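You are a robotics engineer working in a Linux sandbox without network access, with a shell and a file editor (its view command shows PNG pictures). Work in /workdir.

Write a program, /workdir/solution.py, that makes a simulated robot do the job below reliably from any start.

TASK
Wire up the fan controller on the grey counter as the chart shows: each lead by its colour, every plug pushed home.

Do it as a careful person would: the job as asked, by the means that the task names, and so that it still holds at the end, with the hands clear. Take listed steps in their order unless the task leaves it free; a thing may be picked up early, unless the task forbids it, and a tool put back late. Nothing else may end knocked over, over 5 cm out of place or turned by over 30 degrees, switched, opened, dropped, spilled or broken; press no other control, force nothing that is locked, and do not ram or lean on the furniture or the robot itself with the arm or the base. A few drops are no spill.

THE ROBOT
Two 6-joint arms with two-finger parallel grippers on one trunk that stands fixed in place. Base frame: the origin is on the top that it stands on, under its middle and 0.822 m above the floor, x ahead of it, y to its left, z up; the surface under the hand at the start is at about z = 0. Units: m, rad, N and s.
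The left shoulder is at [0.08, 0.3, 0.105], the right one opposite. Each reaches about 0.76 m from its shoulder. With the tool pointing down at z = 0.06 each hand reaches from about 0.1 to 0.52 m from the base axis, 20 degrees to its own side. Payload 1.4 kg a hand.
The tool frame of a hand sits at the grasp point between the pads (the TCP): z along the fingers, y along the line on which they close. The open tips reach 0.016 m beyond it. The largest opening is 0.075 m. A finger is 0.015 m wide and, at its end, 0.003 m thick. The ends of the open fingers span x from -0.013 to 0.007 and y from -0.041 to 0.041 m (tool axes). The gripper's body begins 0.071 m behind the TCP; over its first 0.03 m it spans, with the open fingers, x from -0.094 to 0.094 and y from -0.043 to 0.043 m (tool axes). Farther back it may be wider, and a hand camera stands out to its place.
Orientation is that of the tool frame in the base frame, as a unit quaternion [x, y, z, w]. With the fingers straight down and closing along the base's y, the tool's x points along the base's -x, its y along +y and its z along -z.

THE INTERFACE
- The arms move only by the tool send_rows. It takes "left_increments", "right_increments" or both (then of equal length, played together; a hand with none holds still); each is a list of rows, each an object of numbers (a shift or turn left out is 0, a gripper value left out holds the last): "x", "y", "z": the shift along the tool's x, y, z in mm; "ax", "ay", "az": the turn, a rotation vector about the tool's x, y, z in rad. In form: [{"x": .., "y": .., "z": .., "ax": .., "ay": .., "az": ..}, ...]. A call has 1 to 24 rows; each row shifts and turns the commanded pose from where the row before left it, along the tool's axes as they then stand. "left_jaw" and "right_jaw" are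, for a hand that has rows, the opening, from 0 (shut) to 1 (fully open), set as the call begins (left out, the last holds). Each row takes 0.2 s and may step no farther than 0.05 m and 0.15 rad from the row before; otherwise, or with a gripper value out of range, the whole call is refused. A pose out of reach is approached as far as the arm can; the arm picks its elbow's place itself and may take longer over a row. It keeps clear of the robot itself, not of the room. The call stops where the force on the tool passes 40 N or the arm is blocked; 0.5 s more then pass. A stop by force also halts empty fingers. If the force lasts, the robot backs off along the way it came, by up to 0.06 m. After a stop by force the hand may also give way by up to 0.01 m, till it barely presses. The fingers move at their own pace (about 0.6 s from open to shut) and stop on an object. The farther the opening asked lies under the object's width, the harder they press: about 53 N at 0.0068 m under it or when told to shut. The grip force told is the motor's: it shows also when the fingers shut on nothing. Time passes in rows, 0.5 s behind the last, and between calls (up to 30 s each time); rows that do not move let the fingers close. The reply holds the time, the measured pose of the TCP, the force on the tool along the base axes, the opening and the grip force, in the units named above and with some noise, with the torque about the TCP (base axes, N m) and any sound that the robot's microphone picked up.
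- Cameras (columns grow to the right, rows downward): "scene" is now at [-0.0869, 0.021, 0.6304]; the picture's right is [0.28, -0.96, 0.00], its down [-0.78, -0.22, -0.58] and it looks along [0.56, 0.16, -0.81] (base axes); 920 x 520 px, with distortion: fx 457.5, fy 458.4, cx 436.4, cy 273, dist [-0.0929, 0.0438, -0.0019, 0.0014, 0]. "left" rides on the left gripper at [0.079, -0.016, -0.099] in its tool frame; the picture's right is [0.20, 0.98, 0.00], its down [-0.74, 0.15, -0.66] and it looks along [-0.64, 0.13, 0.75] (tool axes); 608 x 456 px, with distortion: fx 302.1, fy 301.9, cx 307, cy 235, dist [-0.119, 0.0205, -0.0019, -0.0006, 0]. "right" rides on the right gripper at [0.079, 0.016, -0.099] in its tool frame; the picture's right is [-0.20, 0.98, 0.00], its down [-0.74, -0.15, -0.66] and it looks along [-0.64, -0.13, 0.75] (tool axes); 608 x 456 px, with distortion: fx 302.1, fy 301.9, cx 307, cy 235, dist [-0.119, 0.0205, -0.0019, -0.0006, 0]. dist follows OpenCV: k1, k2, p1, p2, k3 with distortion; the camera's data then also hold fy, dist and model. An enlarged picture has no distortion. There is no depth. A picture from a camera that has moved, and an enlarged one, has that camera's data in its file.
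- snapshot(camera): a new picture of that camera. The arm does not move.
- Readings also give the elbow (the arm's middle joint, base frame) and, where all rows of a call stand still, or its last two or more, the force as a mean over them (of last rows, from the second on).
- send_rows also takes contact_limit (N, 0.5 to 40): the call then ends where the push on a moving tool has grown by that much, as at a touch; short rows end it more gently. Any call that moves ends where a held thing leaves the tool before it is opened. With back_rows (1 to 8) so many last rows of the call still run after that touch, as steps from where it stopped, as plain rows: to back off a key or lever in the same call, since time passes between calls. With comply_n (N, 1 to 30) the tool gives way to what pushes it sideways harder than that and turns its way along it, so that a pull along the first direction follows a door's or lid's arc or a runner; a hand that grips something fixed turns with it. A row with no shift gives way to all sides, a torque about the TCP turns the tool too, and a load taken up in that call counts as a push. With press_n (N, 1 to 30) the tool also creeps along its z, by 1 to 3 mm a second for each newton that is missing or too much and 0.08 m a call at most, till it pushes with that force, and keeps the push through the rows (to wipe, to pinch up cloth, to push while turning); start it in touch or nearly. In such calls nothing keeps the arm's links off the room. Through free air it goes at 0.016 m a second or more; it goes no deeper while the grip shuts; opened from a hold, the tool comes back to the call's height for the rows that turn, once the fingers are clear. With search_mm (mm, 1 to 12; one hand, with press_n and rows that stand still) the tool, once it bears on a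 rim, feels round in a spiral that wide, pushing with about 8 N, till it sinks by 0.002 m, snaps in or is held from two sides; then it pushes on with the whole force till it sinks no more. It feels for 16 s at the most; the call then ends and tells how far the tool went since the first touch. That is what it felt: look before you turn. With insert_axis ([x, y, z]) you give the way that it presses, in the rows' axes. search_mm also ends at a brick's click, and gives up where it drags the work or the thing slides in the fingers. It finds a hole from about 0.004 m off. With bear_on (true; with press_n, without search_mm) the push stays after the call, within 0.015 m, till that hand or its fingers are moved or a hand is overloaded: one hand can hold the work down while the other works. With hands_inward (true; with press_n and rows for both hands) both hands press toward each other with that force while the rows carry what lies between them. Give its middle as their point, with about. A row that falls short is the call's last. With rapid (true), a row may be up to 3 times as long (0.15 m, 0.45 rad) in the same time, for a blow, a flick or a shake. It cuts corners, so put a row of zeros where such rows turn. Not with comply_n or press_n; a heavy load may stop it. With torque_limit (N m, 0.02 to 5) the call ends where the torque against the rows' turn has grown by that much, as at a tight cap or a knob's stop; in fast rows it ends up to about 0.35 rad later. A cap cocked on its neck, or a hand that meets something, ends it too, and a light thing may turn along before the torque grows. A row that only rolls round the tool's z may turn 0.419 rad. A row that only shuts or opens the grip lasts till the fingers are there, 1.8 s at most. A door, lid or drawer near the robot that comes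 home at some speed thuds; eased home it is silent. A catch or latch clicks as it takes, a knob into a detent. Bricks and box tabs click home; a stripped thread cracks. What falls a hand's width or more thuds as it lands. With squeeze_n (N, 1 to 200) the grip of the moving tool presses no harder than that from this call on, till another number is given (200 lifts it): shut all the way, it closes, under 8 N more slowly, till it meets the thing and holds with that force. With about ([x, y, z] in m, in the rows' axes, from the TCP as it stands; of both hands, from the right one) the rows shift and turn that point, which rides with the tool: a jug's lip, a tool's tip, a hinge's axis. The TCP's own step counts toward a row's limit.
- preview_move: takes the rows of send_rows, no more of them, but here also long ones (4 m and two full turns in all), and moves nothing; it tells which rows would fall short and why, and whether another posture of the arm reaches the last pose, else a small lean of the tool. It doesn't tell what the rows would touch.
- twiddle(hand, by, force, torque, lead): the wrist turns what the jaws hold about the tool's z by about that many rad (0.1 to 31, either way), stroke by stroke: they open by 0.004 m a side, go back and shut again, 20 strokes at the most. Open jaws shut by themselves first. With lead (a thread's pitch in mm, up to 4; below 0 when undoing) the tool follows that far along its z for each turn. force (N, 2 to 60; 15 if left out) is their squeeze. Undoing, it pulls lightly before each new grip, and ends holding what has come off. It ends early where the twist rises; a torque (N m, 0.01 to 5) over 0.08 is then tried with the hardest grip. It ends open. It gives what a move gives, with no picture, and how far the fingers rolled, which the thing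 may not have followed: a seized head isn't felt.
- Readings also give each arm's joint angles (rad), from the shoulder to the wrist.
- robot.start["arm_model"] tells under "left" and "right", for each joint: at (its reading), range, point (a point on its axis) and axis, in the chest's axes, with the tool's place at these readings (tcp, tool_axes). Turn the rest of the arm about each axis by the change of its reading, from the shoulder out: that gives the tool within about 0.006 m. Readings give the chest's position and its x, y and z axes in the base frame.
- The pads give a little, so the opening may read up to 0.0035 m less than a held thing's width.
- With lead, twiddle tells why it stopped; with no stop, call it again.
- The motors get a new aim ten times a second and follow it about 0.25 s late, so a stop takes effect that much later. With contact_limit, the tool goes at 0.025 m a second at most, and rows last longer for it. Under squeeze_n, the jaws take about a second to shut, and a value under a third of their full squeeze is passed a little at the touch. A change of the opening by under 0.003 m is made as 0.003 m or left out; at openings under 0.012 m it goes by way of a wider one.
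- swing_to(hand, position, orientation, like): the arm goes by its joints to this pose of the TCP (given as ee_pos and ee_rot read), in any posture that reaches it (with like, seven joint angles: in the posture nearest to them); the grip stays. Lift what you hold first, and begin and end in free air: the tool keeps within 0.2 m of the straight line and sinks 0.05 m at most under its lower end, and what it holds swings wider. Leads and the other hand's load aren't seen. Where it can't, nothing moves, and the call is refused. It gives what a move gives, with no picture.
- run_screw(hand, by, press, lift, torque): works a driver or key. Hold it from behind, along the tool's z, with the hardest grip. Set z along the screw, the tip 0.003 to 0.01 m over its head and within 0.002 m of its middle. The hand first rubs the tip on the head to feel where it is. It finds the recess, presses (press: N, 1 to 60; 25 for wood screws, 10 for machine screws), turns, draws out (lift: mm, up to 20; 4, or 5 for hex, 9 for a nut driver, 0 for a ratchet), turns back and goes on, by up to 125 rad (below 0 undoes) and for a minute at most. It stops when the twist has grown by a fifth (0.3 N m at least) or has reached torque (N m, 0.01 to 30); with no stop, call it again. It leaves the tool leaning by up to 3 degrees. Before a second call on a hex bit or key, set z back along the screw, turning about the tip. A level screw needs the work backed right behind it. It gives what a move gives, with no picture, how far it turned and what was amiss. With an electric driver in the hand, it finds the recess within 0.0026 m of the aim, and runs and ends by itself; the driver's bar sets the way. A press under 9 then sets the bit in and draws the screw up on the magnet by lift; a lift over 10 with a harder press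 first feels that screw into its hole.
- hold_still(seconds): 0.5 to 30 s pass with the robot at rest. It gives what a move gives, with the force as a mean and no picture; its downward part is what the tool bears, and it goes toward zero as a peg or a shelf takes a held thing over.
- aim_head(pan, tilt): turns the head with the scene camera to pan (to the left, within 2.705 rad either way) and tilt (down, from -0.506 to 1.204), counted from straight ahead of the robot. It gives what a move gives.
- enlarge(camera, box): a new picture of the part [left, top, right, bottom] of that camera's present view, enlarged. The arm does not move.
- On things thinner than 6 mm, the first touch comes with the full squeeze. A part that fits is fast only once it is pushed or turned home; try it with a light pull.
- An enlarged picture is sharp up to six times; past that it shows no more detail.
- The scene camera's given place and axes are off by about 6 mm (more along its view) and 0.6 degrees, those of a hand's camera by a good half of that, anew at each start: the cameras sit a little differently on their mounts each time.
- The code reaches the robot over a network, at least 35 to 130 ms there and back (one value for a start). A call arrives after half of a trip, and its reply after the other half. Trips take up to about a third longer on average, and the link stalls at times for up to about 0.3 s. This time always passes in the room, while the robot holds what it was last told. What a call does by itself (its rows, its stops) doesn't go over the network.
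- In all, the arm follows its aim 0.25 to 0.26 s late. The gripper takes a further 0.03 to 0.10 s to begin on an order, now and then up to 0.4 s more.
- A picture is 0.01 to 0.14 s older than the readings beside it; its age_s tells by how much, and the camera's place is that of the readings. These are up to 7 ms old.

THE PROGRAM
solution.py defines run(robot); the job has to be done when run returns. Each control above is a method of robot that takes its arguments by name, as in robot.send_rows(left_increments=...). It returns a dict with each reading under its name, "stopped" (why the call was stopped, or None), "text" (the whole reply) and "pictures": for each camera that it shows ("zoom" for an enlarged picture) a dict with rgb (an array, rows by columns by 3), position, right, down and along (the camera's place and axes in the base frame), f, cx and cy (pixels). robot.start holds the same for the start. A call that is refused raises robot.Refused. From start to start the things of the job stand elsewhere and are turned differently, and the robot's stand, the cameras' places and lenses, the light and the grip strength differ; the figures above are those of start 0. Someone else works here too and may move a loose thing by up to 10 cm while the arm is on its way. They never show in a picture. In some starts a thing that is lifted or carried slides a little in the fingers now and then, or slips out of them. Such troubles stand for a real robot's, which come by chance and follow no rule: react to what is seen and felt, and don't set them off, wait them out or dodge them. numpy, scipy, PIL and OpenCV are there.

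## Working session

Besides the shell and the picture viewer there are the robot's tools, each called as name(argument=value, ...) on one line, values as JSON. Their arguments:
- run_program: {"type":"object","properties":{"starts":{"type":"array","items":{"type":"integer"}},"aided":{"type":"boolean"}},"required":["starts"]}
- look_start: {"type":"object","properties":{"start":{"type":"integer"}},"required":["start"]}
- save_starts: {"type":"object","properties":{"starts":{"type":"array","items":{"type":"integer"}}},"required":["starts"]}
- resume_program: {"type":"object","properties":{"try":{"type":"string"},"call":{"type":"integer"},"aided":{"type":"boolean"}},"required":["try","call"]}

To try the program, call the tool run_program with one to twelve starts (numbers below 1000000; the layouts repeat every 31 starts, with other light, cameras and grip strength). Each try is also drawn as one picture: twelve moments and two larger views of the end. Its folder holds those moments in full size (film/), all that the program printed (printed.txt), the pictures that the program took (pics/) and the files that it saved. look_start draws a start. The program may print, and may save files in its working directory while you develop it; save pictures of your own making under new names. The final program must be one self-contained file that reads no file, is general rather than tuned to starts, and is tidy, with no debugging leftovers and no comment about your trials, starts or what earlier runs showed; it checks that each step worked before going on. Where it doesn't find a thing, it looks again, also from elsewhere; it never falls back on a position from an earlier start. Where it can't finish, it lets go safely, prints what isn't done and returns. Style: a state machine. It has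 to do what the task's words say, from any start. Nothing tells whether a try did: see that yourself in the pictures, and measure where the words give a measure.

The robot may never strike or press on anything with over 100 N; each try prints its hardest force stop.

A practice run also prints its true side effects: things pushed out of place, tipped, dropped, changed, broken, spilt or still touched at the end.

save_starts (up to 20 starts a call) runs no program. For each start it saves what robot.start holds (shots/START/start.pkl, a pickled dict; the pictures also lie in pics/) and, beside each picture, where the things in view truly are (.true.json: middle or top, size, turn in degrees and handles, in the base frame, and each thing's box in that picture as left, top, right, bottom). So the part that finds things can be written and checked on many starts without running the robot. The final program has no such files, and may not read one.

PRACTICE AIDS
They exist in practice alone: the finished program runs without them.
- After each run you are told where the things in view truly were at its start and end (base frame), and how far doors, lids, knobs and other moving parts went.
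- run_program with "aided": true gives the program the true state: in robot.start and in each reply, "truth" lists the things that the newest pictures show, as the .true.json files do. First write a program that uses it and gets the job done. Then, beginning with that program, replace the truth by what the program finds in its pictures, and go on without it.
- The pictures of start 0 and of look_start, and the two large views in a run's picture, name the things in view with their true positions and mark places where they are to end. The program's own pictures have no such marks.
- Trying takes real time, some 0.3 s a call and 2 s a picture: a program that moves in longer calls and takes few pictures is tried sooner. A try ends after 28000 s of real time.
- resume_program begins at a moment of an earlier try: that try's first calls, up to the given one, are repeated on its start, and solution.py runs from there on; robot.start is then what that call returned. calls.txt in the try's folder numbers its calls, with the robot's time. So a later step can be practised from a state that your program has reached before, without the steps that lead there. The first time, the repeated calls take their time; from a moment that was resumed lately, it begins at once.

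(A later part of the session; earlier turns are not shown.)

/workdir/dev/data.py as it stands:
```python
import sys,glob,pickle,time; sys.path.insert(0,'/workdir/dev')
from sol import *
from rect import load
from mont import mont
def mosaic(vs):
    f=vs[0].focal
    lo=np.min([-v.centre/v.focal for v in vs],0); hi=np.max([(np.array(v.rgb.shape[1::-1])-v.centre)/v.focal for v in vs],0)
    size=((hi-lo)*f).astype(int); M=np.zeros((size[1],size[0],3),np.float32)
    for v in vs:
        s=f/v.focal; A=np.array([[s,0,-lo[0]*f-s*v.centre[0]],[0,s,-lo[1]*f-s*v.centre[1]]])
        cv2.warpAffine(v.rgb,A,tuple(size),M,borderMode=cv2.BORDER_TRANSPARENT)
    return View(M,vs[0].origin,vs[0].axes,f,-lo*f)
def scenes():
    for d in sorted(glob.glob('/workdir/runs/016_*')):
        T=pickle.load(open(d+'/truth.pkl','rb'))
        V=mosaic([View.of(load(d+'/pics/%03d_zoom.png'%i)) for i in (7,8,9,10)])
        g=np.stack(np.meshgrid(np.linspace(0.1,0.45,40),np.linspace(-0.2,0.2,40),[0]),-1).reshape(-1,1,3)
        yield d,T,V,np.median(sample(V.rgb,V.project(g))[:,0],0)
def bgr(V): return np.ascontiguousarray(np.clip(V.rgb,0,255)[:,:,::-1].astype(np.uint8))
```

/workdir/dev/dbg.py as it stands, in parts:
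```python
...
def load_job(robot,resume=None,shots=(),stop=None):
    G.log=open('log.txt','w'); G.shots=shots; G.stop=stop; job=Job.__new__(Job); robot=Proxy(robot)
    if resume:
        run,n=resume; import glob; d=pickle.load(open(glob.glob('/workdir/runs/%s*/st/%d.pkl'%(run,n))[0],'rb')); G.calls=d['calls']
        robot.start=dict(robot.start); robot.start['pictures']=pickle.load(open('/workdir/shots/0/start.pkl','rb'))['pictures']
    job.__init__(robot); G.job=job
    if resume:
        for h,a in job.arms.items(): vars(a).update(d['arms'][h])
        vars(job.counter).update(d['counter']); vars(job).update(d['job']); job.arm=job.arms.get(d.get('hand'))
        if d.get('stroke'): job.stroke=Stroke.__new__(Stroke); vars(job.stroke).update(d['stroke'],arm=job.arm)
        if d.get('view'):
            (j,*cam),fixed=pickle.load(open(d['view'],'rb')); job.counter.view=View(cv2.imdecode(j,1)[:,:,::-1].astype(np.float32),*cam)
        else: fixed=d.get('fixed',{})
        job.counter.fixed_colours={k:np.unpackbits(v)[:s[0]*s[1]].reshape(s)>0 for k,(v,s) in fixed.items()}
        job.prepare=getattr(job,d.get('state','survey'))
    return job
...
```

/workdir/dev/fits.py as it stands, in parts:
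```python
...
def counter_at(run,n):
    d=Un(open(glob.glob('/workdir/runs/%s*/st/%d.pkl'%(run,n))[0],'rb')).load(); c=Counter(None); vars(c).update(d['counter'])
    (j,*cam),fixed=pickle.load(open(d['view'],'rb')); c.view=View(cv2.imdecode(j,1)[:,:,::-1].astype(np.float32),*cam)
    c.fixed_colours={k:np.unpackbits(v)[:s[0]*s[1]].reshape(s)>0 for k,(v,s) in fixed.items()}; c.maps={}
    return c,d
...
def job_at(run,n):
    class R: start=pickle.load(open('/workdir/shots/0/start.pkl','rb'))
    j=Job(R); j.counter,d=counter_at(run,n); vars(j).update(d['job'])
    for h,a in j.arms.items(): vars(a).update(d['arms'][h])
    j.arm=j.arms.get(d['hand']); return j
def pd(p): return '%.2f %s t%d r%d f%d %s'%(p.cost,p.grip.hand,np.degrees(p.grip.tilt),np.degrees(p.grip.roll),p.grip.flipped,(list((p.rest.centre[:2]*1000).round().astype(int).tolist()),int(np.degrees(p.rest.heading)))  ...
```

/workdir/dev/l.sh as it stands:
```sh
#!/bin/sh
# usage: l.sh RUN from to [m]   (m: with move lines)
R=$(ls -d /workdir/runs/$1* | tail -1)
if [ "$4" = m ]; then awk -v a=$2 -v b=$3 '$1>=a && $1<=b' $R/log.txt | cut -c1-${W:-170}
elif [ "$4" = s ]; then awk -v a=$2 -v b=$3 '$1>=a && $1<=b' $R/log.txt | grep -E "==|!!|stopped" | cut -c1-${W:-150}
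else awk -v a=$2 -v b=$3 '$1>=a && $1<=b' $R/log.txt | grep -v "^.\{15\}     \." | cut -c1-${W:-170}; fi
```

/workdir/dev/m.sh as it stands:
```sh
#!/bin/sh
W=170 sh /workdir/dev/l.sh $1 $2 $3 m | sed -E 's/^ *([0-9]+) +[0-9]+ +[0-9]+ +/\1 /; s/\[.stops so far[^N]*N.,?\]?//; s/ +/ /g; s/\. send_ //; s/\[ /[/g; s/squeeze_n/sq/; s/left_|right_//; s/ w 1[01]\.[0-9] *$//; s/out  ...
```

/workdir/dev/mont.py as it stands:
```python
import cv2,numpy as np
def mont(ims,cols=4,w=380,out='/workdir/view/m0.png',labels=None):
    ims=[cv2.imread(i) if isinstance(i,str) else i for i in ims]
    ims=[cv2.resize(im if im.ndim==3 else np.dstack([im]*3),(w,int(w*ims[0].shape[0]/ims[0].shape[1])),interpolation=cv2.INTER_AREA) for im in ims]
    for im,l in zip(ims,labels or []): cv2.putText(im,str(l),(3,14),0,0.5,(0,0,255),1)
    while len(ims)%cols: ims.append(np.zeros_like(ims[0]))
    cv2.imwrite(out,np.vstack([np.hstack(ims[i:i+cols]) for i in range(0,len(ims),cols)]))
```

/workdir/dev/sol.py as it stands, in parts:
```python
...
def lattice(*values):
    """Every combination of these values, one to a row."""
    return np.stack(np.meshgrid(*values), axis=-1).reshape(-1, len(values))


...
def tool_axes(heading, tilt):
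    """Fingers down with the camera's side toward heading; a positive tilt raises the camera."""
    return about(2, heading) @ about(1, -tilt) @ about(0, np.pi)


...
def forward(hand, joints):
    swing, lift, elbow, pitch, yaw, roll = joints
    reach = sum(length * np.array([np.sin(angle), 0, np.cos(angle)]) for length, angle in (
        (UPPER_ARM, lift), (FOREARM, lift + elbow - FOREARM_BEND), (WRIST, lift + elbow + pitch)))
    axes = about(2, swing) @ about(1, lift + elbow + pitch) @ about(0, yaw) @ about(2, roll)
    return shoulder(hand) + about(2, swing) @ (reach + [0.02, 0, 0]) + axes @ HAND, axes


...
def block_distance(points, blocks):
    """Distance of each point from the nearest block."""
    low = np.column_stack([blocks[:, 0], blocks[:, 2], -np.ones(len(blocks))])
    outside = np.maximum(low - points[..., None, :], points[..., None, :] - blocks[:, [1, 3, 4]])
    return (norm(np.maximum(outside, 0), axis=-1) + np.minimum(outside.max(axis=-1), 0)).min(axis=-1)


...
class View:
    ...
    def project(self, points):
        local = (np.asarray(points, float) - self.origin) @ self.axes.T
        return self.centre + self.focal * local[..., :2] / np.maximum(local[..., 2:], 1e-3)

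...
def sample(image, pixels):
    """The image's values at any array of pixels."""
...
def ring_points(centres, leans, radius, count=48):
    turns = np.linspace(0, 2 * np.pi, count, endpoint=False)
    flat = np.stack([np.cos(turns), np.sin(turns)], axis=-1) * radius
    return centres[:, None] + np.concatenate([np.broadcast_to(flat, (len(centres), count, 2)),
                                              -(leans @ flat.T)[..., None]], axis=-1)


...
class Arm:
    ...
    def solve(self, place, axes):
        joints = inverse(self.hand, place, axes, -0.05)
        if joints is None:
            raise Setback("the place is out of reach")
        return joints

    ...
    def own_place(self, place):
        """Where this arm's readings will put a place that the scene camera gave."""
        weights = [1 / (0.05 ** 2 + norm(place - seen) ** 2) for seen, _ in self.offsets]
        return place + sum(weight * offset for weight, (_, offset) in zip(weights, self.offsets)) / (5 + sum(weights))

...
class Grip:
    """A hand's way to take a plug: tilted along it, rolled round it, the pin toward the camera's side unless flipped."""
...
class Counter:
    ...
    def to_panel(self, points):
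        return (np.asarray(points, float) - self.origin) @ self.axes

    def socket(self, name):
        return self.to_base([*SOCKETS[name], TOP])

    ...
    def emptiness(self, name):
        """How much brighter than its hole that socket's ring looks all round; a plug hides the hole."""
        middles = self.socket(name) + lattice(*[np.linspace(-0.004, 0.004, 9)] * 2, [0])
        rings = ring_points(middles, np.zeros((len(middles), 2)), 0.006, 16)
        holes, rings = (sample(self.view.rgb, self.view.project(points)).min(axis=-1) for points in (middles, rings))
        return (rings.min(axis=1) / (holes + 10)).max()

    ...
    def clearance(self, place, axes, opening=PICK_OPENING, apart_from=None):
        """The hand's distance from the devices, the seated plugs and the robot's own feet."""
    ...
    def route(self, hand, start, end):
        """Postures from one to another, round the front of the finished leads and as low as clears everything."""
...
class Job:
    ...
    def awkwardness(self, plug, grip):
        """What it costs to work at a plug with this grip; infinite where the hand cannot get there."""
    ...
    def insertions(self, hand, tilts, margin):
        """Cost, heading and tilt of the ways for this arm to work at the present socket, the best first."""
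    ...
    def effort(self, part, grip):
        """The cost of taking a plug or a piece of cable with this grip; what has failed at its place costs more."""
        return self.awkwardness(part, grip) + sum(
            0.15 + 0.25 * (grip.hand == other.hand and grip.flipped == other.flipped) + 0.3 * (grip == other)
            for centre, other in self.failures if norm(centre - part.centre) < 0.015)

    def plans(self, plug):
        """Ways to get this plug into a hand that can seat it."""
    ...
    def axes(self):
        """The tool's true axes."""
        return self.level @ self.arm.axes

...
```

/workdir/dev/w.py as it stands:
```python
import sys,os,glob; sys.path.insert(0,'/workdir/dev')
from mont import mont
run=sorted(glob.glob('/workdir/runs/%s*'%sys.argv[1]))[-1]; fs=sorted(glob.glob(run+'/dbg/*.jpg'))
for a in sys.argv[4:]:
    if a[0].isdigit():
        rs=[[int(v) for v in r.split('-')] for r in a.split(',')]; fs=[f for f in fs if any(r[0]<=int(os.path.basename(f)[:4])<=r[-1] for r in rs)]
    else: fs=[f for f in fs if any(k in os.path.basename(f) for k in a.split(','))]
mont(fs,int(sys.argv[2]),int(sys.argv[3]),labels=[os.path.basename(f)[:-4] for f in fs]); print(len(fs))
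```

```bash
cd /workdir; sh dev/sum.sh 052_start5; ls runs/052_start5/dbg | grep after | tr '\n' ' '
```

```text
124 red bat.POW L (234,212) c1.98 t0 F ->(194,9)@2 TUG
153 red bat.POW R (280,107) c2.04 t13 r14
156 red bat.POW R (280,107) c1.40 t2 r14 20/-5/90 25/-6/26 c OK
239 blu con.FAN L (294,313) c0.32 t32 19/-4/59 24/-8/15 c OK
320 blu blo.FAN L (248,284) c0.36 t23 !fingers do not get down round pl
350 blu blo.FAN L (248,283) c0.81 t13 21/-3/73 22/-2/21 c OK
422 whi con.ALA R (451,-72) c1.39 t0 ->(200,75)@135
425 whi con.ALA R (451,-72) c1.78 t0 F ->(200,75)@135
463 whi con.ALA L (202,78) c0.45 t13 20/-4/78 23/-6/31 c w OK
560 blu con.FAN L (345,75) c1.54 t17 !plug is not where it was
571 blu con.FAN L (342,76) c3.26 t-29 F ->(250,100)@29
574 blu con.FAN L (342,76) c2.28 t2 !plug is not where it was
583 blu con.FAN L (337,75) c2.70 t13 r14 !plug is not where it was
593 blu con.FAN L (337,75) c3.28 t2 !plug is not where it was
603 search
633 blu con.FAN L (518,128) c8.56 t-14 F ->(250,100)@45 TUG !fingers missed cable
649 blu con.FAN L (445,79) c3.15 t-14 r-14 F ->(250,100)@45
652 blu con.FAN L (406,89) c4.23 t0 F ->(425,300)@-75 !plug is not where it was
661 blu con.FAN L (454,84) c3.85 t-14 F ->(250,100)@45 !plug is not where it was
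671 blu con.FAN L (449,78) c3.53 t-14 r-14 F ->(250,100)@45
675 blu con.FAN R (449,78) c2.79 t-29 F ->(325,-75)@14 !hand cannot get to lead
687 search
717 blu con.FAN L (524,123) c8.87 t-14 ->(400,300)@150 TUG [stop722] !hand cannot get to lead
730 whi buz.ALA R (394,-58) c1.46 t-29 F ->(225,125)@105
767 whi buz.ALA L (279,83) c1.41 t13
770 whi buz.ALA L (279,83) c1.68 t23 r-14 22/-7/62 28/-9/24 !plug sits badly in fingers
836 whi buz.ALA L (243,275) c1.86 t0 ->(302,7)@8 TUG
867 whi buz.ALA L (340,318) c1.78 t0 F ->(350,325)@-59
899 whi buz.ALA L (354,321) c0.93 t32 20/-6/61 29/-8/18 !plug sits badly in fingers
959 whi buz.ALA L (316,311) c2.19 t0 F ->(325,325)@-59
990 whi buz.ALA L (333,326) c2.43 t14 F ->(325,350)@-59
1023 whi buz.ALA L (340,349) c1.87 t0 F ->(325,325)@-59
1056 whi buz.ALA L (331,332) c2.37 t0 F ->(325,325)@-59
1088 whi buz.ALA L (310,351) c2.69 t0 ->(221,1)@4 TUG
1120 whi buz.ALA L (245,257) c1.00 t2 22/-4/87 26/-5/24 c 22/-5/62 25/-5/28 c 22/-3/68 25/-5/27 c 22/-2/64 25/-5/27 c 22/-4/66 !plug cannot be stood up in finge
1273 whi buz.ALA L (311,365) c0.81 t13 21/1/50 23/-2/22 c OK
1362 gre con.MEA L (216,-66) c0.48 t2 23/-2/86 24/-4/33 c OK
1435 gre hub.MEA R (249,-73) c1.03 t-29 ->(175,-25)@-135
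1467 gre hub.MEA R (172,-39) c1.04 t0 ->(100,125)@165
1501 gre hub.MEA L (96,135) c0.36 t23 19/-6/66 !plug has left fingers
0148_after_lay_down.jpg 0234_after_release.jpg 0315_after_release.jpg 0417_after_release.jpg 0457_after_lay_down.jpg 0555_after_release.jpg 0761_after_lay_down.jpg 0831_after_lay_down.jpg 0861_after_lay_down.jpg 0894_after_lay_down.jpg 0954_after_lay_down.jpg 0985_after_lay_down.jpg 1018_after_lay_down.jpg 1050_after_lay_down.jpg 1083_after_lay_down.jpg 1115_after_lay_down.jpg 1268_after_lay_down.jpg 1357_after_release.jpg 1430_after_release.jpg 1462_after_lay_down.jpg 1495_after_lay_down.jpg 
```

```bash
cd /workdir && cat > dev/g.py <<'E'
"""g.py RUN x0,y0,x1,y1 cols scale file...  crops of dbg pictures"""
import sys,glob,cv2,numpy as np
R=sorted(glob.glob('/workdir/runs/%s*'%sys.argv[1]))[-1]; x0,y0,x1,y1=map(int,sys.argv[2].split(',')); cols=int(sys.argv[3]); s=float(sys.argv[4]); ims=[]
for n in sys.argv[5:]:
    for f in sorted(glob.glob(R+'/dbg/%s*'%n))[:1]:
        im=cv2.resize(cv2.imread(f)[y0:y1,x0:x1],None,fx=s,fy=s,interpolation=cv2.INTER_AREA if s<1 else cv2.INTER_CUBIC); cv2.putText(im,f.split('/')[-1][:9],(4,18),0,0.6,(255,255,0),2); ims.append(im)
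ims+=[np.zeros_like(ims[0])]*(-len(ims)%cols)
cv2.imwrite('/workdir/view/m0.png',np.vstack([np.hstack(ims[i:i+cols]) for i in range(0,len(ims),cols)]))
E
ls runs/052_start5/dbg | grep scene | tr '\n' ' '; python dev/g.py 052_start5 560,0,1460,650 3 0.62 0560_sc 0767_sc 0836_sc 0899_sc 0990_sc 1056_sc 1120_sc 1273_sc 1362_sc
```

```text
0124_scene.jpg 0153_scene.jpg 0239_scene.jpg 0320_scene.jpg 0350_scene.jpg 0422_scene.jpg 0463_scene.jpg 0560_scene.jpg 0571_scene.jpg 0583_scene.jpg 0593_scene.jpg 0603_scene.jpg 0609_scene.jpg 0615_scene.jpg 0621_scene.jpg 0628_scene.jpg 0633_scene.jpg 0649_scene.jpg 0661_scene.jpg 0671_scene.jpg 0687_scene.jpg 0693_scene.jpg 0699_scene.jpg 0705_scene.jpg 0712_scene.jpg 0717_scene.jpg 0729_scene.jpg 0767_scene.jpg 0836_scene.jpg 0867_scene.jpg 0899_scene.jpg 0959_scene.jpg 0990_scene.jpg 1023_scene.jpg 1056_scene.jpg 1088_scene.jpg 1120_scene.jpg 1273_scene.jpg 1362_scene.jpg 1435_scene.jpg 1467_scene.jpg 1501_scene.jpg 
```

View /workdir/view/m0.png

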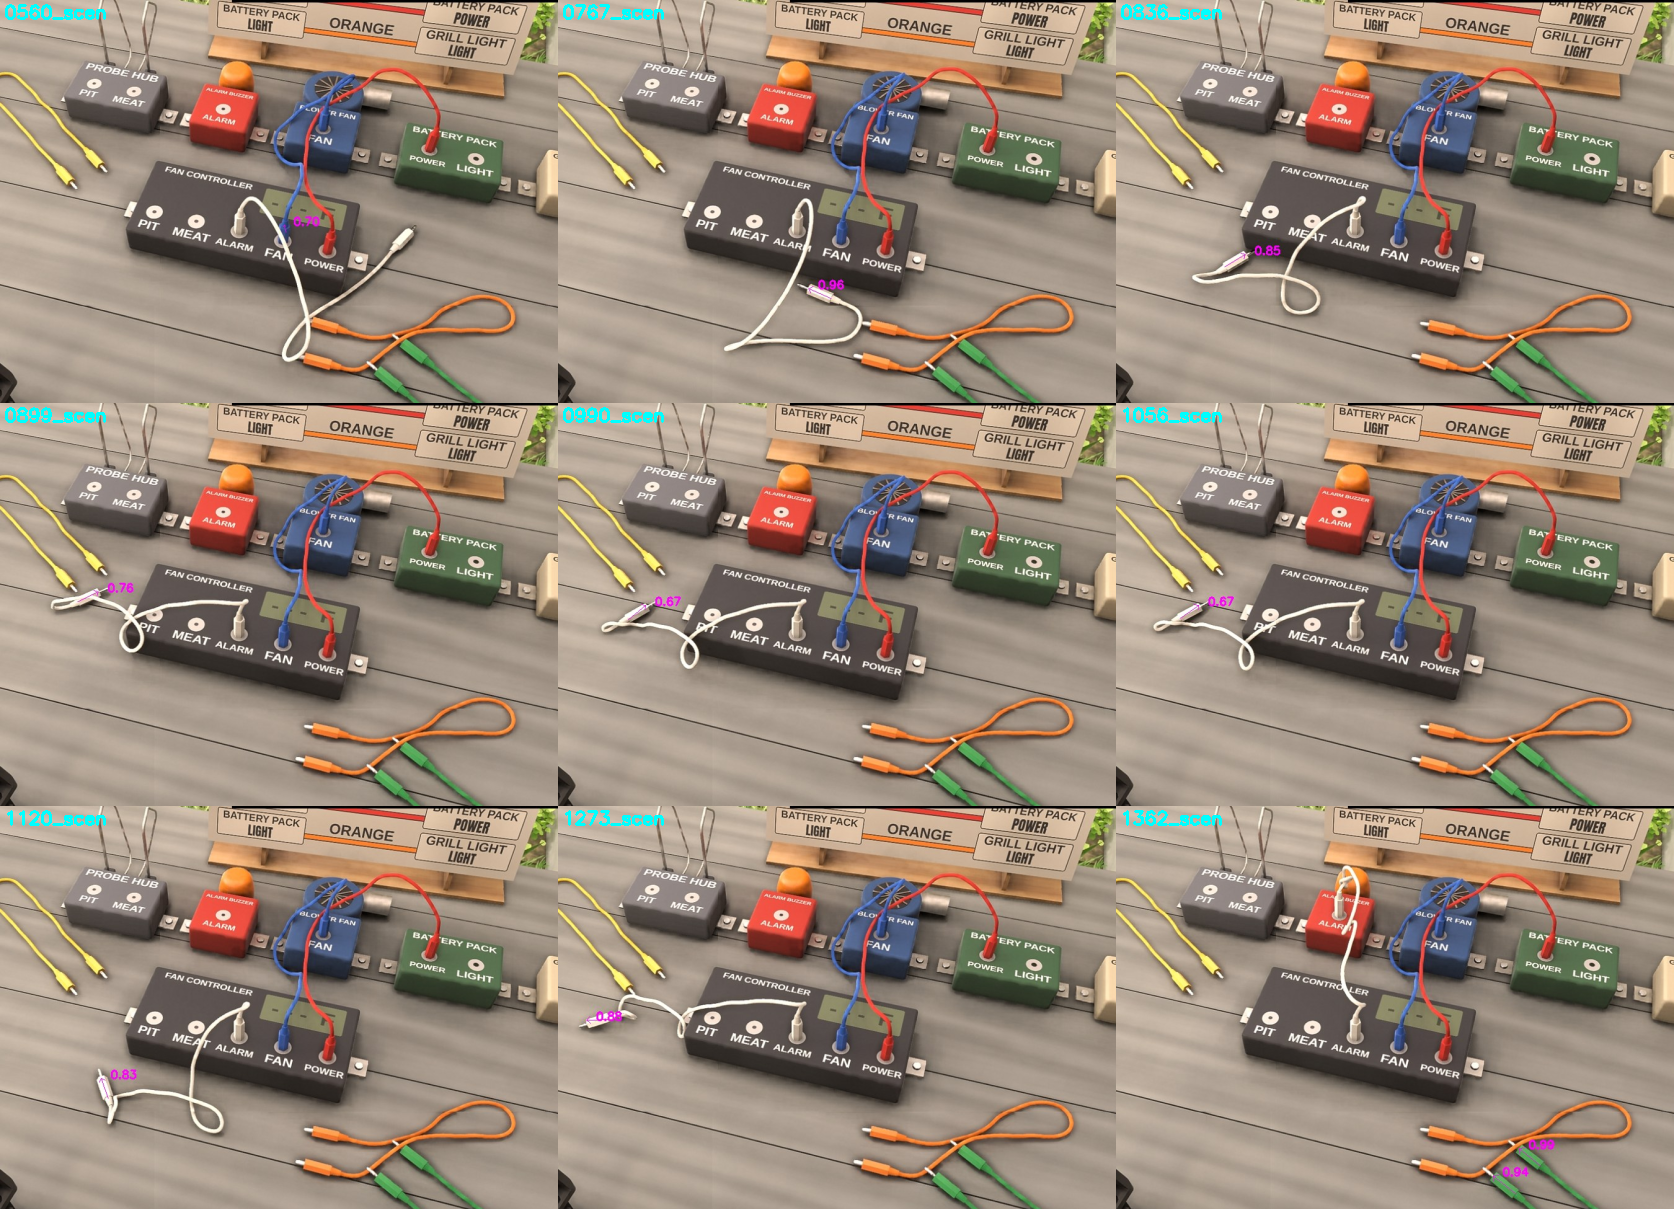

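```bash
cd /workdir && sh dev/m.sh 052_start5 1158 1200 | cut -c1-130; python dev/w.py 052_start5 5 330 1158-1262 held
```

```text
1158 l 1 p [414. 234.1 61.9] F [0.2 0.6 -0.1] w 9.9 
1159 l 4 p [409.3 234.7 92.3] F [-0.2 0.1 -0.3] w 9.9 
1160 held 0.87 [25.6 -4.6 -0.1] [24. 1.1 -27.9]
1160 == stand white buzzer ALARM left
1160 == carry white buzzer ALARM left
1161 l 9 p [506. 199.6 125.7] F [-2.4 1.3 -1.3] w 9.9 
1162 l 6 p [497.1 200.9 110.1] F [0.9 0.1 0.6] w 9.9 
1163 held 0.50 [26. -4.2 1.3] [24.4 1.4 -18.2]
1163 held 0.99 [22.7 -5.4 0.3] [60.9 0.4 -26.5]
1163 ring 0.50 moved [1.2 0.7 2.4] to_hole [32.8 -7.5 -24.7] plug [32.8 -13.3]
1164 held 0.98 [22.5 -5.1 0.3] [61.7 0.3 -26.6]
1164 == aim white buzzer ALARM left
1164 == stand white buzzer ALARM left
1165 l 10 p [403.1 231.9 115. ] F [0.5 0.2 -1. ] w 9.9 
1166 l 4 p [399.5 235.2 97.9] F [0.1 -0.6 1.6] w 9.9 
1167 l 1 p [399.2 235.3 94.1] F [1.4 0.2 1. ] w 9.9 
1168 l 1 p [399.5 235.5 90.9] F [0.9 -0.4 -0.2] w 9.9 
1169 l 1 p [399.7 235.3 85.9] F [1.2 1.4 0. ] w 9.9 
1170 l 1 p [401.2 235.4 83.5] F [0.2 0.8 0.8] w 9.9 
1171 l 1 p [400.1 235.6 79.5] F [-0.2 -0.8 6.1] w 9.9 
1172 l 1 p [401.7 235.1 78. ] F [-1.5 0.1 8.1] w 9.9 
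1173 l 2 p [404. 235.1 85.9] F [-1.4 -0.1 -0.4] w 9.9 
1174 held 0.71 [22.1 -4.9 0.2] [66.6 0.4 -27.4]
1174 held 0.71 [22.1 -4.9 0.3] [66.7 0.4 -27.4]
1175 l 6 p [441.8 233.9 87.4] F [-1.3 0.2 -0.9] w 9.9 
1176 l 8 p [440.3 234.4 49. ] F [-0.6 0.8 -0.5] w 9.9 
1176 == swing white buzzer ALARM left
1177 l 3 p [433. 233.8 45.2] F [2. -0.3 -0.1] w 9.9 
1178 l 3 p [431. 234.1 49.7] F [2.7 -0.9 -0.1] w 9.9 
1179 l 2 p [432.9 234. 50.3] F [-1.4 0.3 -0.2] w 9.9 
1180 l 4 {'sq': 2, 'jaw': 0.0} p [433.4 234. 50. ] F [-1.8 -0.1 -0.1]
1181 l 5 p [430.8 234.7 59.5] F [-0.1 1. 0.1]
1182 l 5 p [418.6 233.2 58.3] F [-0.2 -0.1 0.1]
1183 l 3 p [417.7 233.7 64. ] F [0.3 -0.5 -0.1]
1184 l 3 p [416.3 233.8 63.9] F [1.2 -0.6 -0.2]
1185 l 3 p [413.9 233.9 63.8] F [1.6 -1. 0.5]
1186 l 4 {'sq': 200, 'jaw': 0.0} p [413.7 232.6 64.1] F [2.7 0.3 0.5] w 9.9 
1187 l 1 p [416. 234.6 61.3] F [-1.1 0.7 0.4] w 9.9 
1188 l 4 p [413.2 234.3 94.6] F [-0.5 0.6 -0.4] w 9.9 
1189 held 0.80 [25.2 -5.1 0.1] [27.6 1.2 -27.8]
1189 == stand white buzzer ALARM left
1189 == carry white buzzer ALARM left
1190 l 9 p [504.6 201.9 124.7] F [-0.6 0.7 -0.6] w 9.9 
1191 l 6 p [497.1 201.3 111.2] F [1.2 -0.7 0.1] w 9.9 
1192 held 0.61 [25.7 -4.7 1.2] [29.1 1.8 -10.4]
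1192 held 0.85 [22.8 -3.3 0.2] [59.3 1.4 -25.3]
1192 ring 0.53 moved [5.1 3.4 -2.3] to_hole [35.2 -6.7 -29.3] plug [28.1 -15.5]
1193 held 0.96 [21.6 -3.4 0.2] [67.8 0.4 -26.7]
1193 == aim white buzzer ALARM left
1193 == stand white buzzer ALARM left
1194 l 10 p [403.3 234.1 110.2] F [0.1 0.9 -1.4] w 9.9 
1195 l 3 p [400.9 234.4 97.7] F [-0.6 0.1 1.1] w 9.9 
1196 l 1 p [400.1 235.5 93.6] F [0.1 -0.5 0.1] w 9.9 
1197 l 1 p [400.2 234.7 90.5] F [0.7 0.8 0.3] w 9.9 
1198 l 1 p [400.1 234.7 86.1] F [0.5 0.9 0.4] w 9.9 
1199 l 1 p [400.4 234.2 82.9] F [0.9 0.2 0.8] w 9.9 
1200 l 1 p [400.5 235.5 79.7] F [0.2 0.3 0.7] w 9.9 
15
```

View /workdir/view/m0.png

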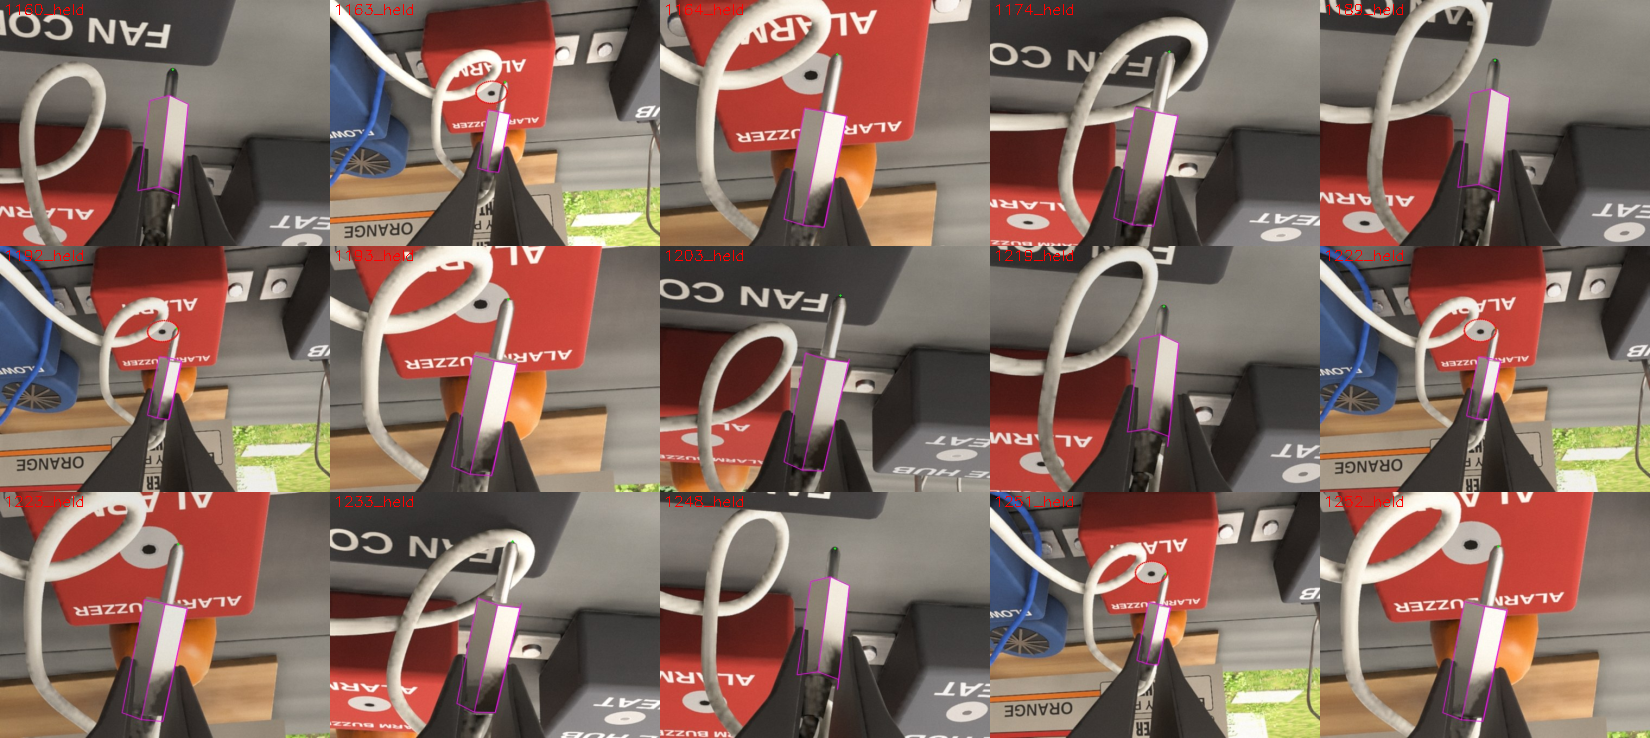

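```bash
cd /workdir && cat > /tmp/q12.py <<'E'
import sys; sys.path.insert(0,'/workdir/dev')
from fits import *
j=job_at(sys.argv[1],int(sys.argv[2])); c=j.counter; arm=j.arm
ring=arm.own_place(c.socket(j.socket)); ways=j.insertions(arm.hand,[j.held.angle],0); axes=tool_axes(ways[0][1],-j.held.angle)
print(ring*1000,arm.told[0]*1000,arm.place*1000)
way=c.route(arm.hand,arm.posture,arm.solve(ring+0.04*UP-axes@j.held.tip,axes))
for q in way:
    p,a=forward(arm.hand,q); t=p+a@j.held.tip; print((p*1000).round(),(t*1000).round(),(1000*block_distance(c.to_panel(t),np.vstack([CASES,BACKDROP]))).round(),round(c.clearance(p,a)*1000))
E
python /tmp/q12.py 052_start5 1160; grep -n "== carry" runs/051_start0/log.txt | grep buzz
```

```text
[515.43 200.84  40.4 ] [412.73 232.41 100.23] [409.3 234.7  92.3]
[413. 232.  80.] [415. 233.  29.] 11.0 27
[430. 227.  80.] [433. 228.  29.] 29.0 36
[446. 222.  80.] [450. 222.  29.] 28.0 37
[462. 217.  80.] [467. 217.  30.] 11.0 27
[478. 212.  80.] [484. 212.  30.] -6.0 25
[493. 207.  80.] [500. 206.  30.] -10.0 25
[507. 202.  80.] [515. 201.  30.] -10.0 26
[507. 202. 130.] [515. 201.  80.] 37.0 47
805: 710  971  644 == carry white buzzer ALARM left
843: 740 1007  671 == carry white buzzer ALARM left
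884: 773 1049  704 == carry white buzzer ALARM left
```

```bash
cd /workdir && grep -E "plugs white|== pick white|== tug white" runs/052_start5/log.txt | awk '$1>720' | cut -c1-190; cat > /tmp/q13.py <<'E'
import sys; sys.path.insert(0,'/workdir/dev')
from fits import *
for n in map(int,sys.argv[2:]):
    j=job_at(sys.argv[1],n); p=j.plan.plug
    print(n,j.socket,(p.centre*1000).round(),int(np.degrees(p.heading)),int(np.degrees(p.dip)),{(h[0],int(round(np.degrees(a)))):(round(float(c),2),round(float(j.awkwardness(p,Grip(h,np.pi/2-a))),2),round(float(j.effort(p,Grip(h,np.pi/2-a))),2)) for (h,a),c in j.seating.items()})
    print('   ',[pd(q) for q in sorted(j.plans(p),key=lambda q:q.cost)[:5]])
E
python /tmp/q13.py 052_start5 867 959 990 1023
```

```text
 729 1068  749   plugs white [(0.89, [394, -58, 6], -24, 0)]
 730 1077  752 == pick white buzzer ALARM right at [394. -58.   6.] cost 1.46 tilt -29 roll 0 flip 1 (array([225., 125.,   6.]), 105)
 767 1125  786   plugs white [(0.96, [279, 83, 6], 79, 0)]
 767 1125  786 == pick white buzzer ALARM left at [279.  83.   6.] cost 1.41 tilt 13 roll 0 flip 0 
 770 1138  790 == pick white buzzer ALARM left at [279.  83.   6.] cost 1.68 tilt 23 roll -14 flip 0 
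 836 1217  854   plugs white [(0.85, [278, 253, 1], -34, 0)]
 836 1217  857 == tug white buzzer ALARM left at [243. 275.   2.] cost 1.86 tilt 0 roll 0 flip 0 (array([302.7, 359.8,   2. ]), 70)
 867 1261  884   plugs white [(0.7, [340, 318, 4], -23, 0)]
 867 1261  887 == pick white buzzer ALARM left at [340. 318.   4.] cost 1.78 tilt 0 roll 0 flip 1 (array([350., 325.,   6.]), -59)
 899 1310  916   plugs white [(0.76, [354, 321, 10], -39, 0)]
 899 1310  916 == pick white buzzer ALARM left at [354. 321.  10.] cost 0.93 tilt 32 roll 0 flip 0 
 959 1386  976   plugs white [(0.64, [316, 311, 5], -20, 0)]
 959 1386  979 == pick white buzzer ALARM left at [316. 311.   5.] cost 2.19 tilt 0 roll 0 flip 1 (array([325., 325.,   6.]), -59)
 990 1426 1007   plugs white [(0.67, [333, 326, 3], -24, 0)]
 990 1426 1009 == pick white buzzer ALARM left at [333. 326.   3.] cost 2.43 tilt 14 roll 0 flip 1 (array([325., 350.,   6.]), -59)
1023 1474 1039   plugs white [(0.69, [340, 349, 3], -21, 0)]
1023 1474 1042 == pick white buzzer ALARM left at [340. 349.   3.] cost 1.87 tilt 0 roll 0 flip 1 (array([325., 325.,   6.]), -59)
1056 1523 1082   plugs white [(0.67, [331, 332, 4], -28, 0)]
1056 1523 1085 == pick white buzzer ALARM left at [331. 332.   4.] cost 2.37 tilt 0 roll 0 flip 1 (array([325., 325.,   6.]), -59)
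1088 1570 1124   plugs white [(0.66, [332, 331, 4], -20, 0)]
1088 1570 1127 == tug white buzzer ALARM left at [310. 351.   2.] cost 2.69 tilt 0 roll 0 flip 0 (array([221.1, 220.4,   2. ]), -126)
1120 1617 1159   plugs white [(0.83, [245, 257, 4], 36, 0)]
1120 1617 1163 == pick white buzzer ALARM left at [245. 257.   4.] cost 1.00 tilt 2 roll 0 flip 0 
1273 1825 1352   plugs white [(0.88, [311, 365, 8], 107, 0)]
1273 1825 1352 == pick white buzzer ALARM left at [311. 365.   8.] cost 0.81 tilt 13 roll 0 flip 0 
867 buzzer ALARM [340. 318.   5.] -23 0 {('l', 35): (0.2, inf, inf), ('l', 46): (0.26, inf, inf), ('l', 57): (0.32, inf, inf), ('l', 66): (0.36, inf, inf), ('l', 76): (0.41, inf, inf), ('l', 88): (0.48, inf, inf)}
    ['1.19 left t0 r0 f1 ([350, 325], -59)']
959 buzzer ALARM [315. 311.   5.] -20 0 {('l', 35): (0.2, inf, inf), ('l', 46): (0.26, inf, inf), ('l', 57): (0.32, inf, inf), ('l', 66): (0.36, inf, inf), ('l', 76): (0.41, inf, inf), ('l', 88): (0.48, inf, inf)}
    ['1.20 left t0 r0 f1 ([325, 325], -59)']
990 buzzer ALARM [333. 325.   3.] -24 0 {('l', 35): (0.2, inf, inf), ('l', 46): (0.26, inf, inf), ('l', 57): (0.32, inf, inf), ('l', 66): (0.36, inf, inf), ('l', 76): (0.41, inf, inf), ('l', 88): (0.48, inf, inf)}
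    ['1.62 left t14 r0 f1 ([325, 350], -59)']
1023 buzzer ALARM [340. 349.   3.] -21 0 {('l', 35): (0.2, inf, inf), ('l', 46): (0.26, inf, inf), ('l', 57): (0.32, inf, inf), ('l', 66): (0.36, inf, inf), ('l', 76): (0.41, inf, inf), ('l', 88): (0.48, inf, inf)}
    ['1.19 left t0 r0 f1 ([325, 325], -59)']
```

```bash
cd /workdir && sh dev/m.sh 052_start5 1512 1542 | cut -c1-130; python dev/w.py 052_start5 5 330 320-345,1501-1545 held,find; python /tmp/q10.py 052_start5
```

```text
1512 seen (1.02, [91, 142, 10], 138, 0) rise 3 moved [1.5 0.3 -0.2]
1513 l 4 {'sq': 200, 'jaw': 0.0} p [95.5 130.7 23.5] F [1.9 -4.4 12.9]
1514 l 5 p [99.1 128.1 55.1] F [0. 0.6 -0.8]
1515 held 1.00 [18.7 -5.6 0.5] [66.2 -0.7 -1.1]
1515 == stand green hub MEAT left
1516 l 24 p [274.7 292.4 84.9] F [-0.2 1.7 -0.7]
1517 l 9 p [392.5 244. 116.9] F [-0.2 -0.2 -1.2]
1518 l 4 p [384.2 250.7 97. ] F [2.1 0.1 0.4]
1519 l 1 p [384.5 250.7 93.4] F [0.8 -1.4 -0.1]
1520 l 1 p [385.7 250.2 90.9] F [-0.4 -0.2 0.2]
1521 l 1 p [385.2 250.2 86.8] F [-0.4 0. -0.2]
1522 l 1 p [386. 249.3 82.9] F [-0.1 -0.3 0.1]
1523 l 1 p [385. 249.7 78.5] F [-0.7 -0.1 0.7]
1524 l 1 p [385.4 249.8 75.8] F [-0.3 0.3 0.2]
1525 l 1 p [385.7 250.7 73.2] F [0. -1.6 6. ]
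1526 l 2 p [387.8 250.5 83. ] F [0. 0.3 -1. ]
1527 held 0.62 [18.6 -5. 0.4] [68.9 -0.5 -5.4]
1527 held 0.62 [18.6 -5. 0.4] [68.9 -0.5 -5.5]
1528 l 6 p [387.3 282.6 81.4] F [1.4 -1.1 -0.6]
1529 l 8 p [388.6 284. 45.3] F [-1.3 -0.1 0.6]
1529 == swing green hub MEAT left
1530 l 3 p [388.1 278.8 42.4] F [-0.3 0.4 0.1]
1531 l 3 p [389.4 271.9 42.3] F [-0.9 0.8 -1.4]
1532 l 3 p [389.5 267. 42.4] F [-0.3 1.4 -0.8]
1533 l 3 p [388.6 265. 45.2] F [-2.4 2.8 -1.2]
1534 l 2 p [389.1 267.2 44.8] F [-0.4 0.4 0.7]
1535 l 4 {'sq': 2, 'jaw': 0.0} p [389.1 266.7 44.4] F [1.5 -0.6 0.6]
1536 l 5 p [389.4 262.1 49.9] F [1.3 1.4 -0.4]
1537 l 5 p [389.9 257.5 55.4] F [1.6 2.1 -0.8]
1538 l 4 p [392.7 255.7 60.4] F [2.6 3.8 -1.5]
1539 l 4 p [392.2 253.5 59.5] F [3.7 5.1 -1.1]
1540 l 4 p [381.9 233. 59.9] F [0.8 1.4 2.1] w 0.0 ['stopped in row 4 (left hand): the held thing left the tool; the com
1541 l 4 {'sq': 200, 'jaw': 0.0} p [382.2 233.8 59.9] F [0.9 -0.1 0.9] w 0.0 
1542 l 1 p [382.4 245.5 60.3] F [0.9 -1.1 0.8] w 0.0 
10
5: 183 101 26> +0 d   0.2  12.5   9.6   0.6   3.1   0.1  -6.2  -1.0 F  0.1  0.0 -2.2  20/-4>25/-5
5: 266  65 17> -2 d   6.8   4.6   3.9   1.0   1.7   0.2  -6.3   1.5 F -1.3 -2.0 -1.2  19/-6>24/-8
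5: 377  77 21> +0 d   3.1   8.6   3.9   2.9   2.8   0.1  -4.1  -1.0 F -0.7 -1.8 -1.6  21/-2>21/-1
5: 489  79 17>+14 d   1.9  10.8   2.5   1.1   3.2   0.1  -3.0   4.1 F -0.7 -1.5 -1.3  20/-4>23/-6
5: 798  75 17> +7 d   8.4   5.9   4.2   2.8   1.7   0.2  -5.1   0.1 F -1.0 -2.3 -1.8  20/-8>27/-9
5: 926  68 17> +1 d   6.1   6.3   3.4   5.9  -0.4   0.1  -7.5   0.2 F -1.2 -1.2 -1.4  19/-6>29/-8
5:1147  91 17> +7 d   5.1   7.4   7.8   3.0   4.5   1.4  -2.9   4.7 F -1.6 -3.4 -1.8  23/-3>26/-5
5:1176  66 17>+11 d   2.6  12.2   0.9   1.4   2.4   0.2  -2.3   2.8 F -1.2 -1.6 -2.7  22/-5>25/-5
5:1205  71 17>+10 d   2.3   8.5   0.8   1.7   1.9  -0.1  -2.5  -0.1 F -0.5 -1.4 -1.9  22/-5>25/-5
5:1235  72 17>+10 d   3.7  13.5   0.9   1.4   0.9   0.1  -2.3  -0.6 F  1.0 -1.0 -0.3  21/-6>25/-5
5:1300  50 17> +5 d   6.6   5.3   3.5   3.5   0.1   0.1  -9.0   1.4 F -2.6 -2.2 -1.4  21/-1>23/-2
5:1391 101 17>+16 d   1.3  15.9   4.2   4.3   2.1   0.5  -3.1   5.0 F -0.8 -1.6 -3.8  22/-2>24/-4
5:1529  68 17>LOST d   4.6   4.6   1.8   2.2  20.4  -0.8 -11.7   1.2 F -5.1 -1.4  0.1  19/-5>19/-5
```

View /workdir/view/m0.png

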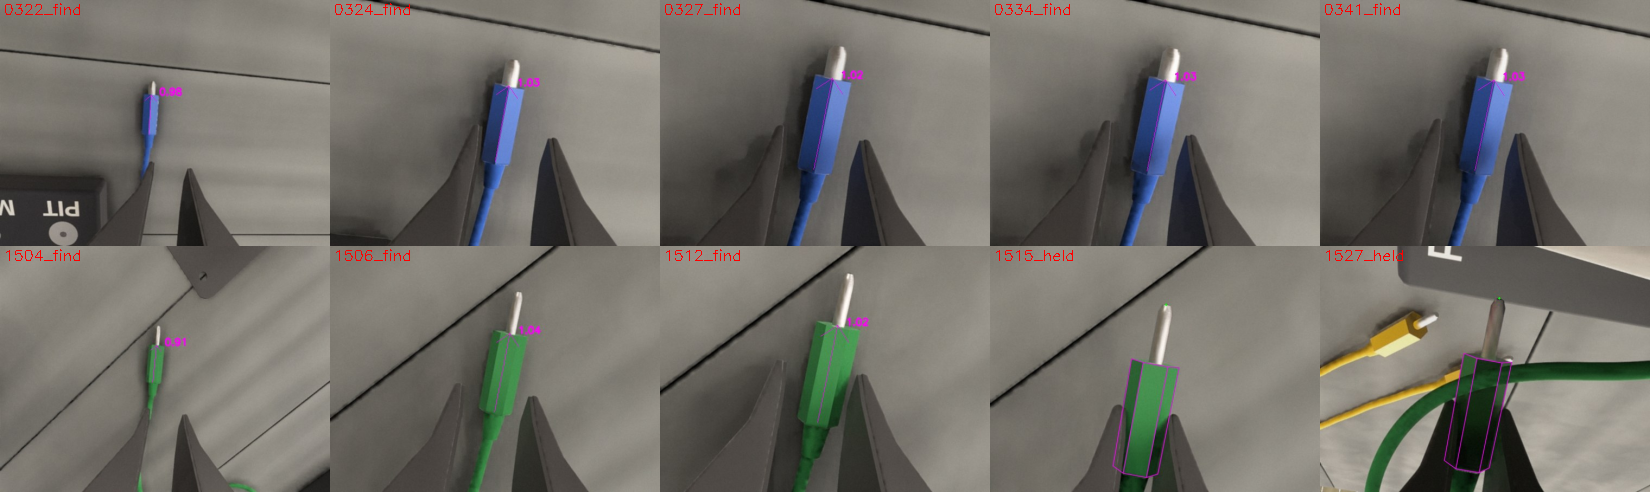

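```bash
cd /workdir && sh dev/m.sh 052_start5 321 346 | cut -c1-130; sh dev/m.sh 052_start5 351 362 | cut -c1-130
```

```text
321 l 24 {'jaw': 0.267} p [291.9 295.4 65.3] F [-0.7 0.2 1.2] w 20.7 
322 seen (0.98, [252, 280, 8], -175, 0) rise 0 moved [-8.7 -12.4 -0.7]
323 l 6 {'jaw': 0.267} p [261.3 284. 46.1] F [-0.1 -0.3 0.6] w 20.7 
324 seen (1.03, [251, 282, 7], -175, 0) rise 0 moved [-0.8 2.3 -1.3]
325 l 4 {'jaw': 0.267} p [264.1 281.9 32.6] F [-0.1 -0.4 1. ] w 20.7 
326 l 1 p [264.1 281.6 31.2] F [0.6 1.6 6.6] w 20.5 
327 seen (1.02, [251, 282, 6], -175, 0) rise 1 moved [-0.1 -0.2 -0.6]
328 l 4 {'jaw': 0.533} p [263.4 287.4 33. ] F [2. 6.1 14.8] w 39.6 
329 l 1 p [266.2 283.5 38. ] F [0.6 0.9 -0.7] w 40.3 
330 l 3 {'jaw': 0.267} p [262. 280.2 36.8] F [0.4 -0.6 1. ] w 20.5 
331 l 1 p [263.2 280.6 34.1] F [-0.7 1. 0.1] w 20.5 
332 l 1 p [262.9 281. 31.4] F [-0.6 0.2 3.6] w 20.2 
333 l 1 p [262.7 280.5 30.9] F [-0.1 1.3 10.7] w 20.2 
334 seen (1.03, [251, 282, 6], -175, 0) rise 1 moved [-0.1 0.7 0.2]
335 l 4 {'jaw': 0.533} p [262.3 287.3 31.8] F [2.7 7.7 17.3] w 39.4 
336 l 1 p [264.9 284.7 36.4] F [-0.1 1.8 -0.1] w 40.0 
337 l 3 {'jaw': 0.267} p [264.1 281.5 36.9] F [0.8 -0.5 0.1] w 20.0 
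338 l 1 p [263.2 281. 34.2] F [0.1 0.3 1.2] w 20.0 
339 l 1 p [262.2 280.9 31.3] F [-0.5 -0.2 2.6] w 20.0 
340 l 1 p [262.3 281.3 30.8] F [1.8 1.9 12. ] w 19.8 
341 seen (1.03, [251, 283, 6], -175, 0) rise 1 moved [0.3 0.2 0. ]
342 l 4 {'jaw': 0.533} p [261.8 286.9 31.5] F [2.3 6.6 14.8] w 39.2 
343 l 1 p [264. 283.5 37.9] F [-0.7 0.7 -1.1] w 39.8 
343 !! Setback the fingers do not get down round the plug
343 == recover blue blower FAN left
344 l 4 {'sq': 200, 'jaw': 0.267} p [262.5 282.7 38.9] F [0.3 0.6 -0.4] w 19.8 
345 l 5 p [264.6 281.6 77.1] F [-0.2 0.6 0. ] w 19.8 
345 == survey blue blower FAN left
346 l 21 p [110.8 685.6 238.8] F [-0.3 0.2 1.2] w 19.8 
351 l 24 {'jaw': 0.267} p [277.3 295. 67.7] F [0.9 -0.2 0.6] w 19.8 
352 seen (0.98, [251, 280, 8], -176, 0) rise 0 moved [-8.8 -12. -1.8]
353 l 6 {'jaw': 0.267} p [262.3 282.2 42.9] F [-0.6 -0.6 0.4] w 19.8 
354 seen (0.96, [251, 281, 7], -176, 0) rise -1 moved [-0.2 1.1 -0.9]
355 l 3 {'jaw': 0.267} p [262.6 281.4 32.4] F [-0.7 -0.7 1.3] w 19.8 
356 l 1 p [262.4 281.3 28.7] F [-0.3 -0.1 1. ] w 19.8 
357 l 1 p [261.7 281.2 26.3] F [-0.6 0.8 0.4] w 19.8 
358 l 1 p [262.5 281.4 22.5] F [-0.1 -0.2 1. ] w 19.8 
359 l 1 p [261.9 281.2 19.7] F [0. -0.5 0.4] w 19.8 
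360 l 1 p [261.6 281.4 18.8] F [1.7 0.1 8. ] w 19.8 
361 seen (0.99, [251, 283, 5], -176, 0) rise 1 moved [-0. 2.6 -2.7]
362 l 4 {'sq': 200, 'jaw': 0.0} p [261.5 279.8 18.7] F [2.5 -1.2 9.4]
```

```bash
cd /workdir && cat > /tmp/q14.py <<'E'
import sys; sys.path.insert(0,'/workdir/dev')
from fits import *
def m2(self,name):
    middles = self.socket(name) + lattice(*[np.linspace(-0.004, 0.004, 9)] * 2, [0])
    rings = ring_points(middles, np.zeros((len(middles), 2)), 0.006, 16)
    holes, rings = (sample(self.view.rgb, self.view.project(points)) for points in (middles, rings))
    return (rings.min(axis=(1,2)) / (holes.max(axis=1) + 10)).max()
E=[];S=[]
for run in ['051_start0','051_start3','051_start5','052_start5']:
    for f in glob.glob('runs/%s*/st/view*.pkl'%run):
        n=int(f.split('view')[-1][:-4])
        try: c,d=counter_at(run,n)
        except Exception as e: continue
        if d['state'] not in('pick','tug','search','finish'): continue
        for name in SOCKETS:
            seated=name in c.seated or (run=='052_start5' and name=='controller FAN' and n>400)
            (S if seated else E).append((c.emptiness(name),m2(c,name),run,n,name))
for k in (0,1):
    print('empty',np.percentile([e[k] for e in E],[1,5,10,50,90]).round(2),'seated',[(round(float(s[k]),2),s[3],s[4]) for s in sorted(S,key=lambda s:-s[k])[:6]])
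E
python /tmp/q14.py
```

```text
empty [1.04 2.16 2.2  2.46 5.38] seated [(2.38, 560, 'controller FAN'), (2.24, 571, 'controller FAN'), (1.87, 672, 'controller FAN'), (1.67, 774, 'controller FAN'), (1.61, 786, 'controller FAN'), (1.56, 720, 'controller FAN')]
empty [0.52 1.73 1.76 2.11 3.53] seated [(1.4, 560, 'controller FAN'), (1.33, 571, 'controller FAN'), (1.08, 1403, 'controller ALARM'), (1.07, 1372, 'controller ALARM'), (1.04, 1479, 'controller ALARM'), (1.02, 1149, 'controller ALARM')]
```

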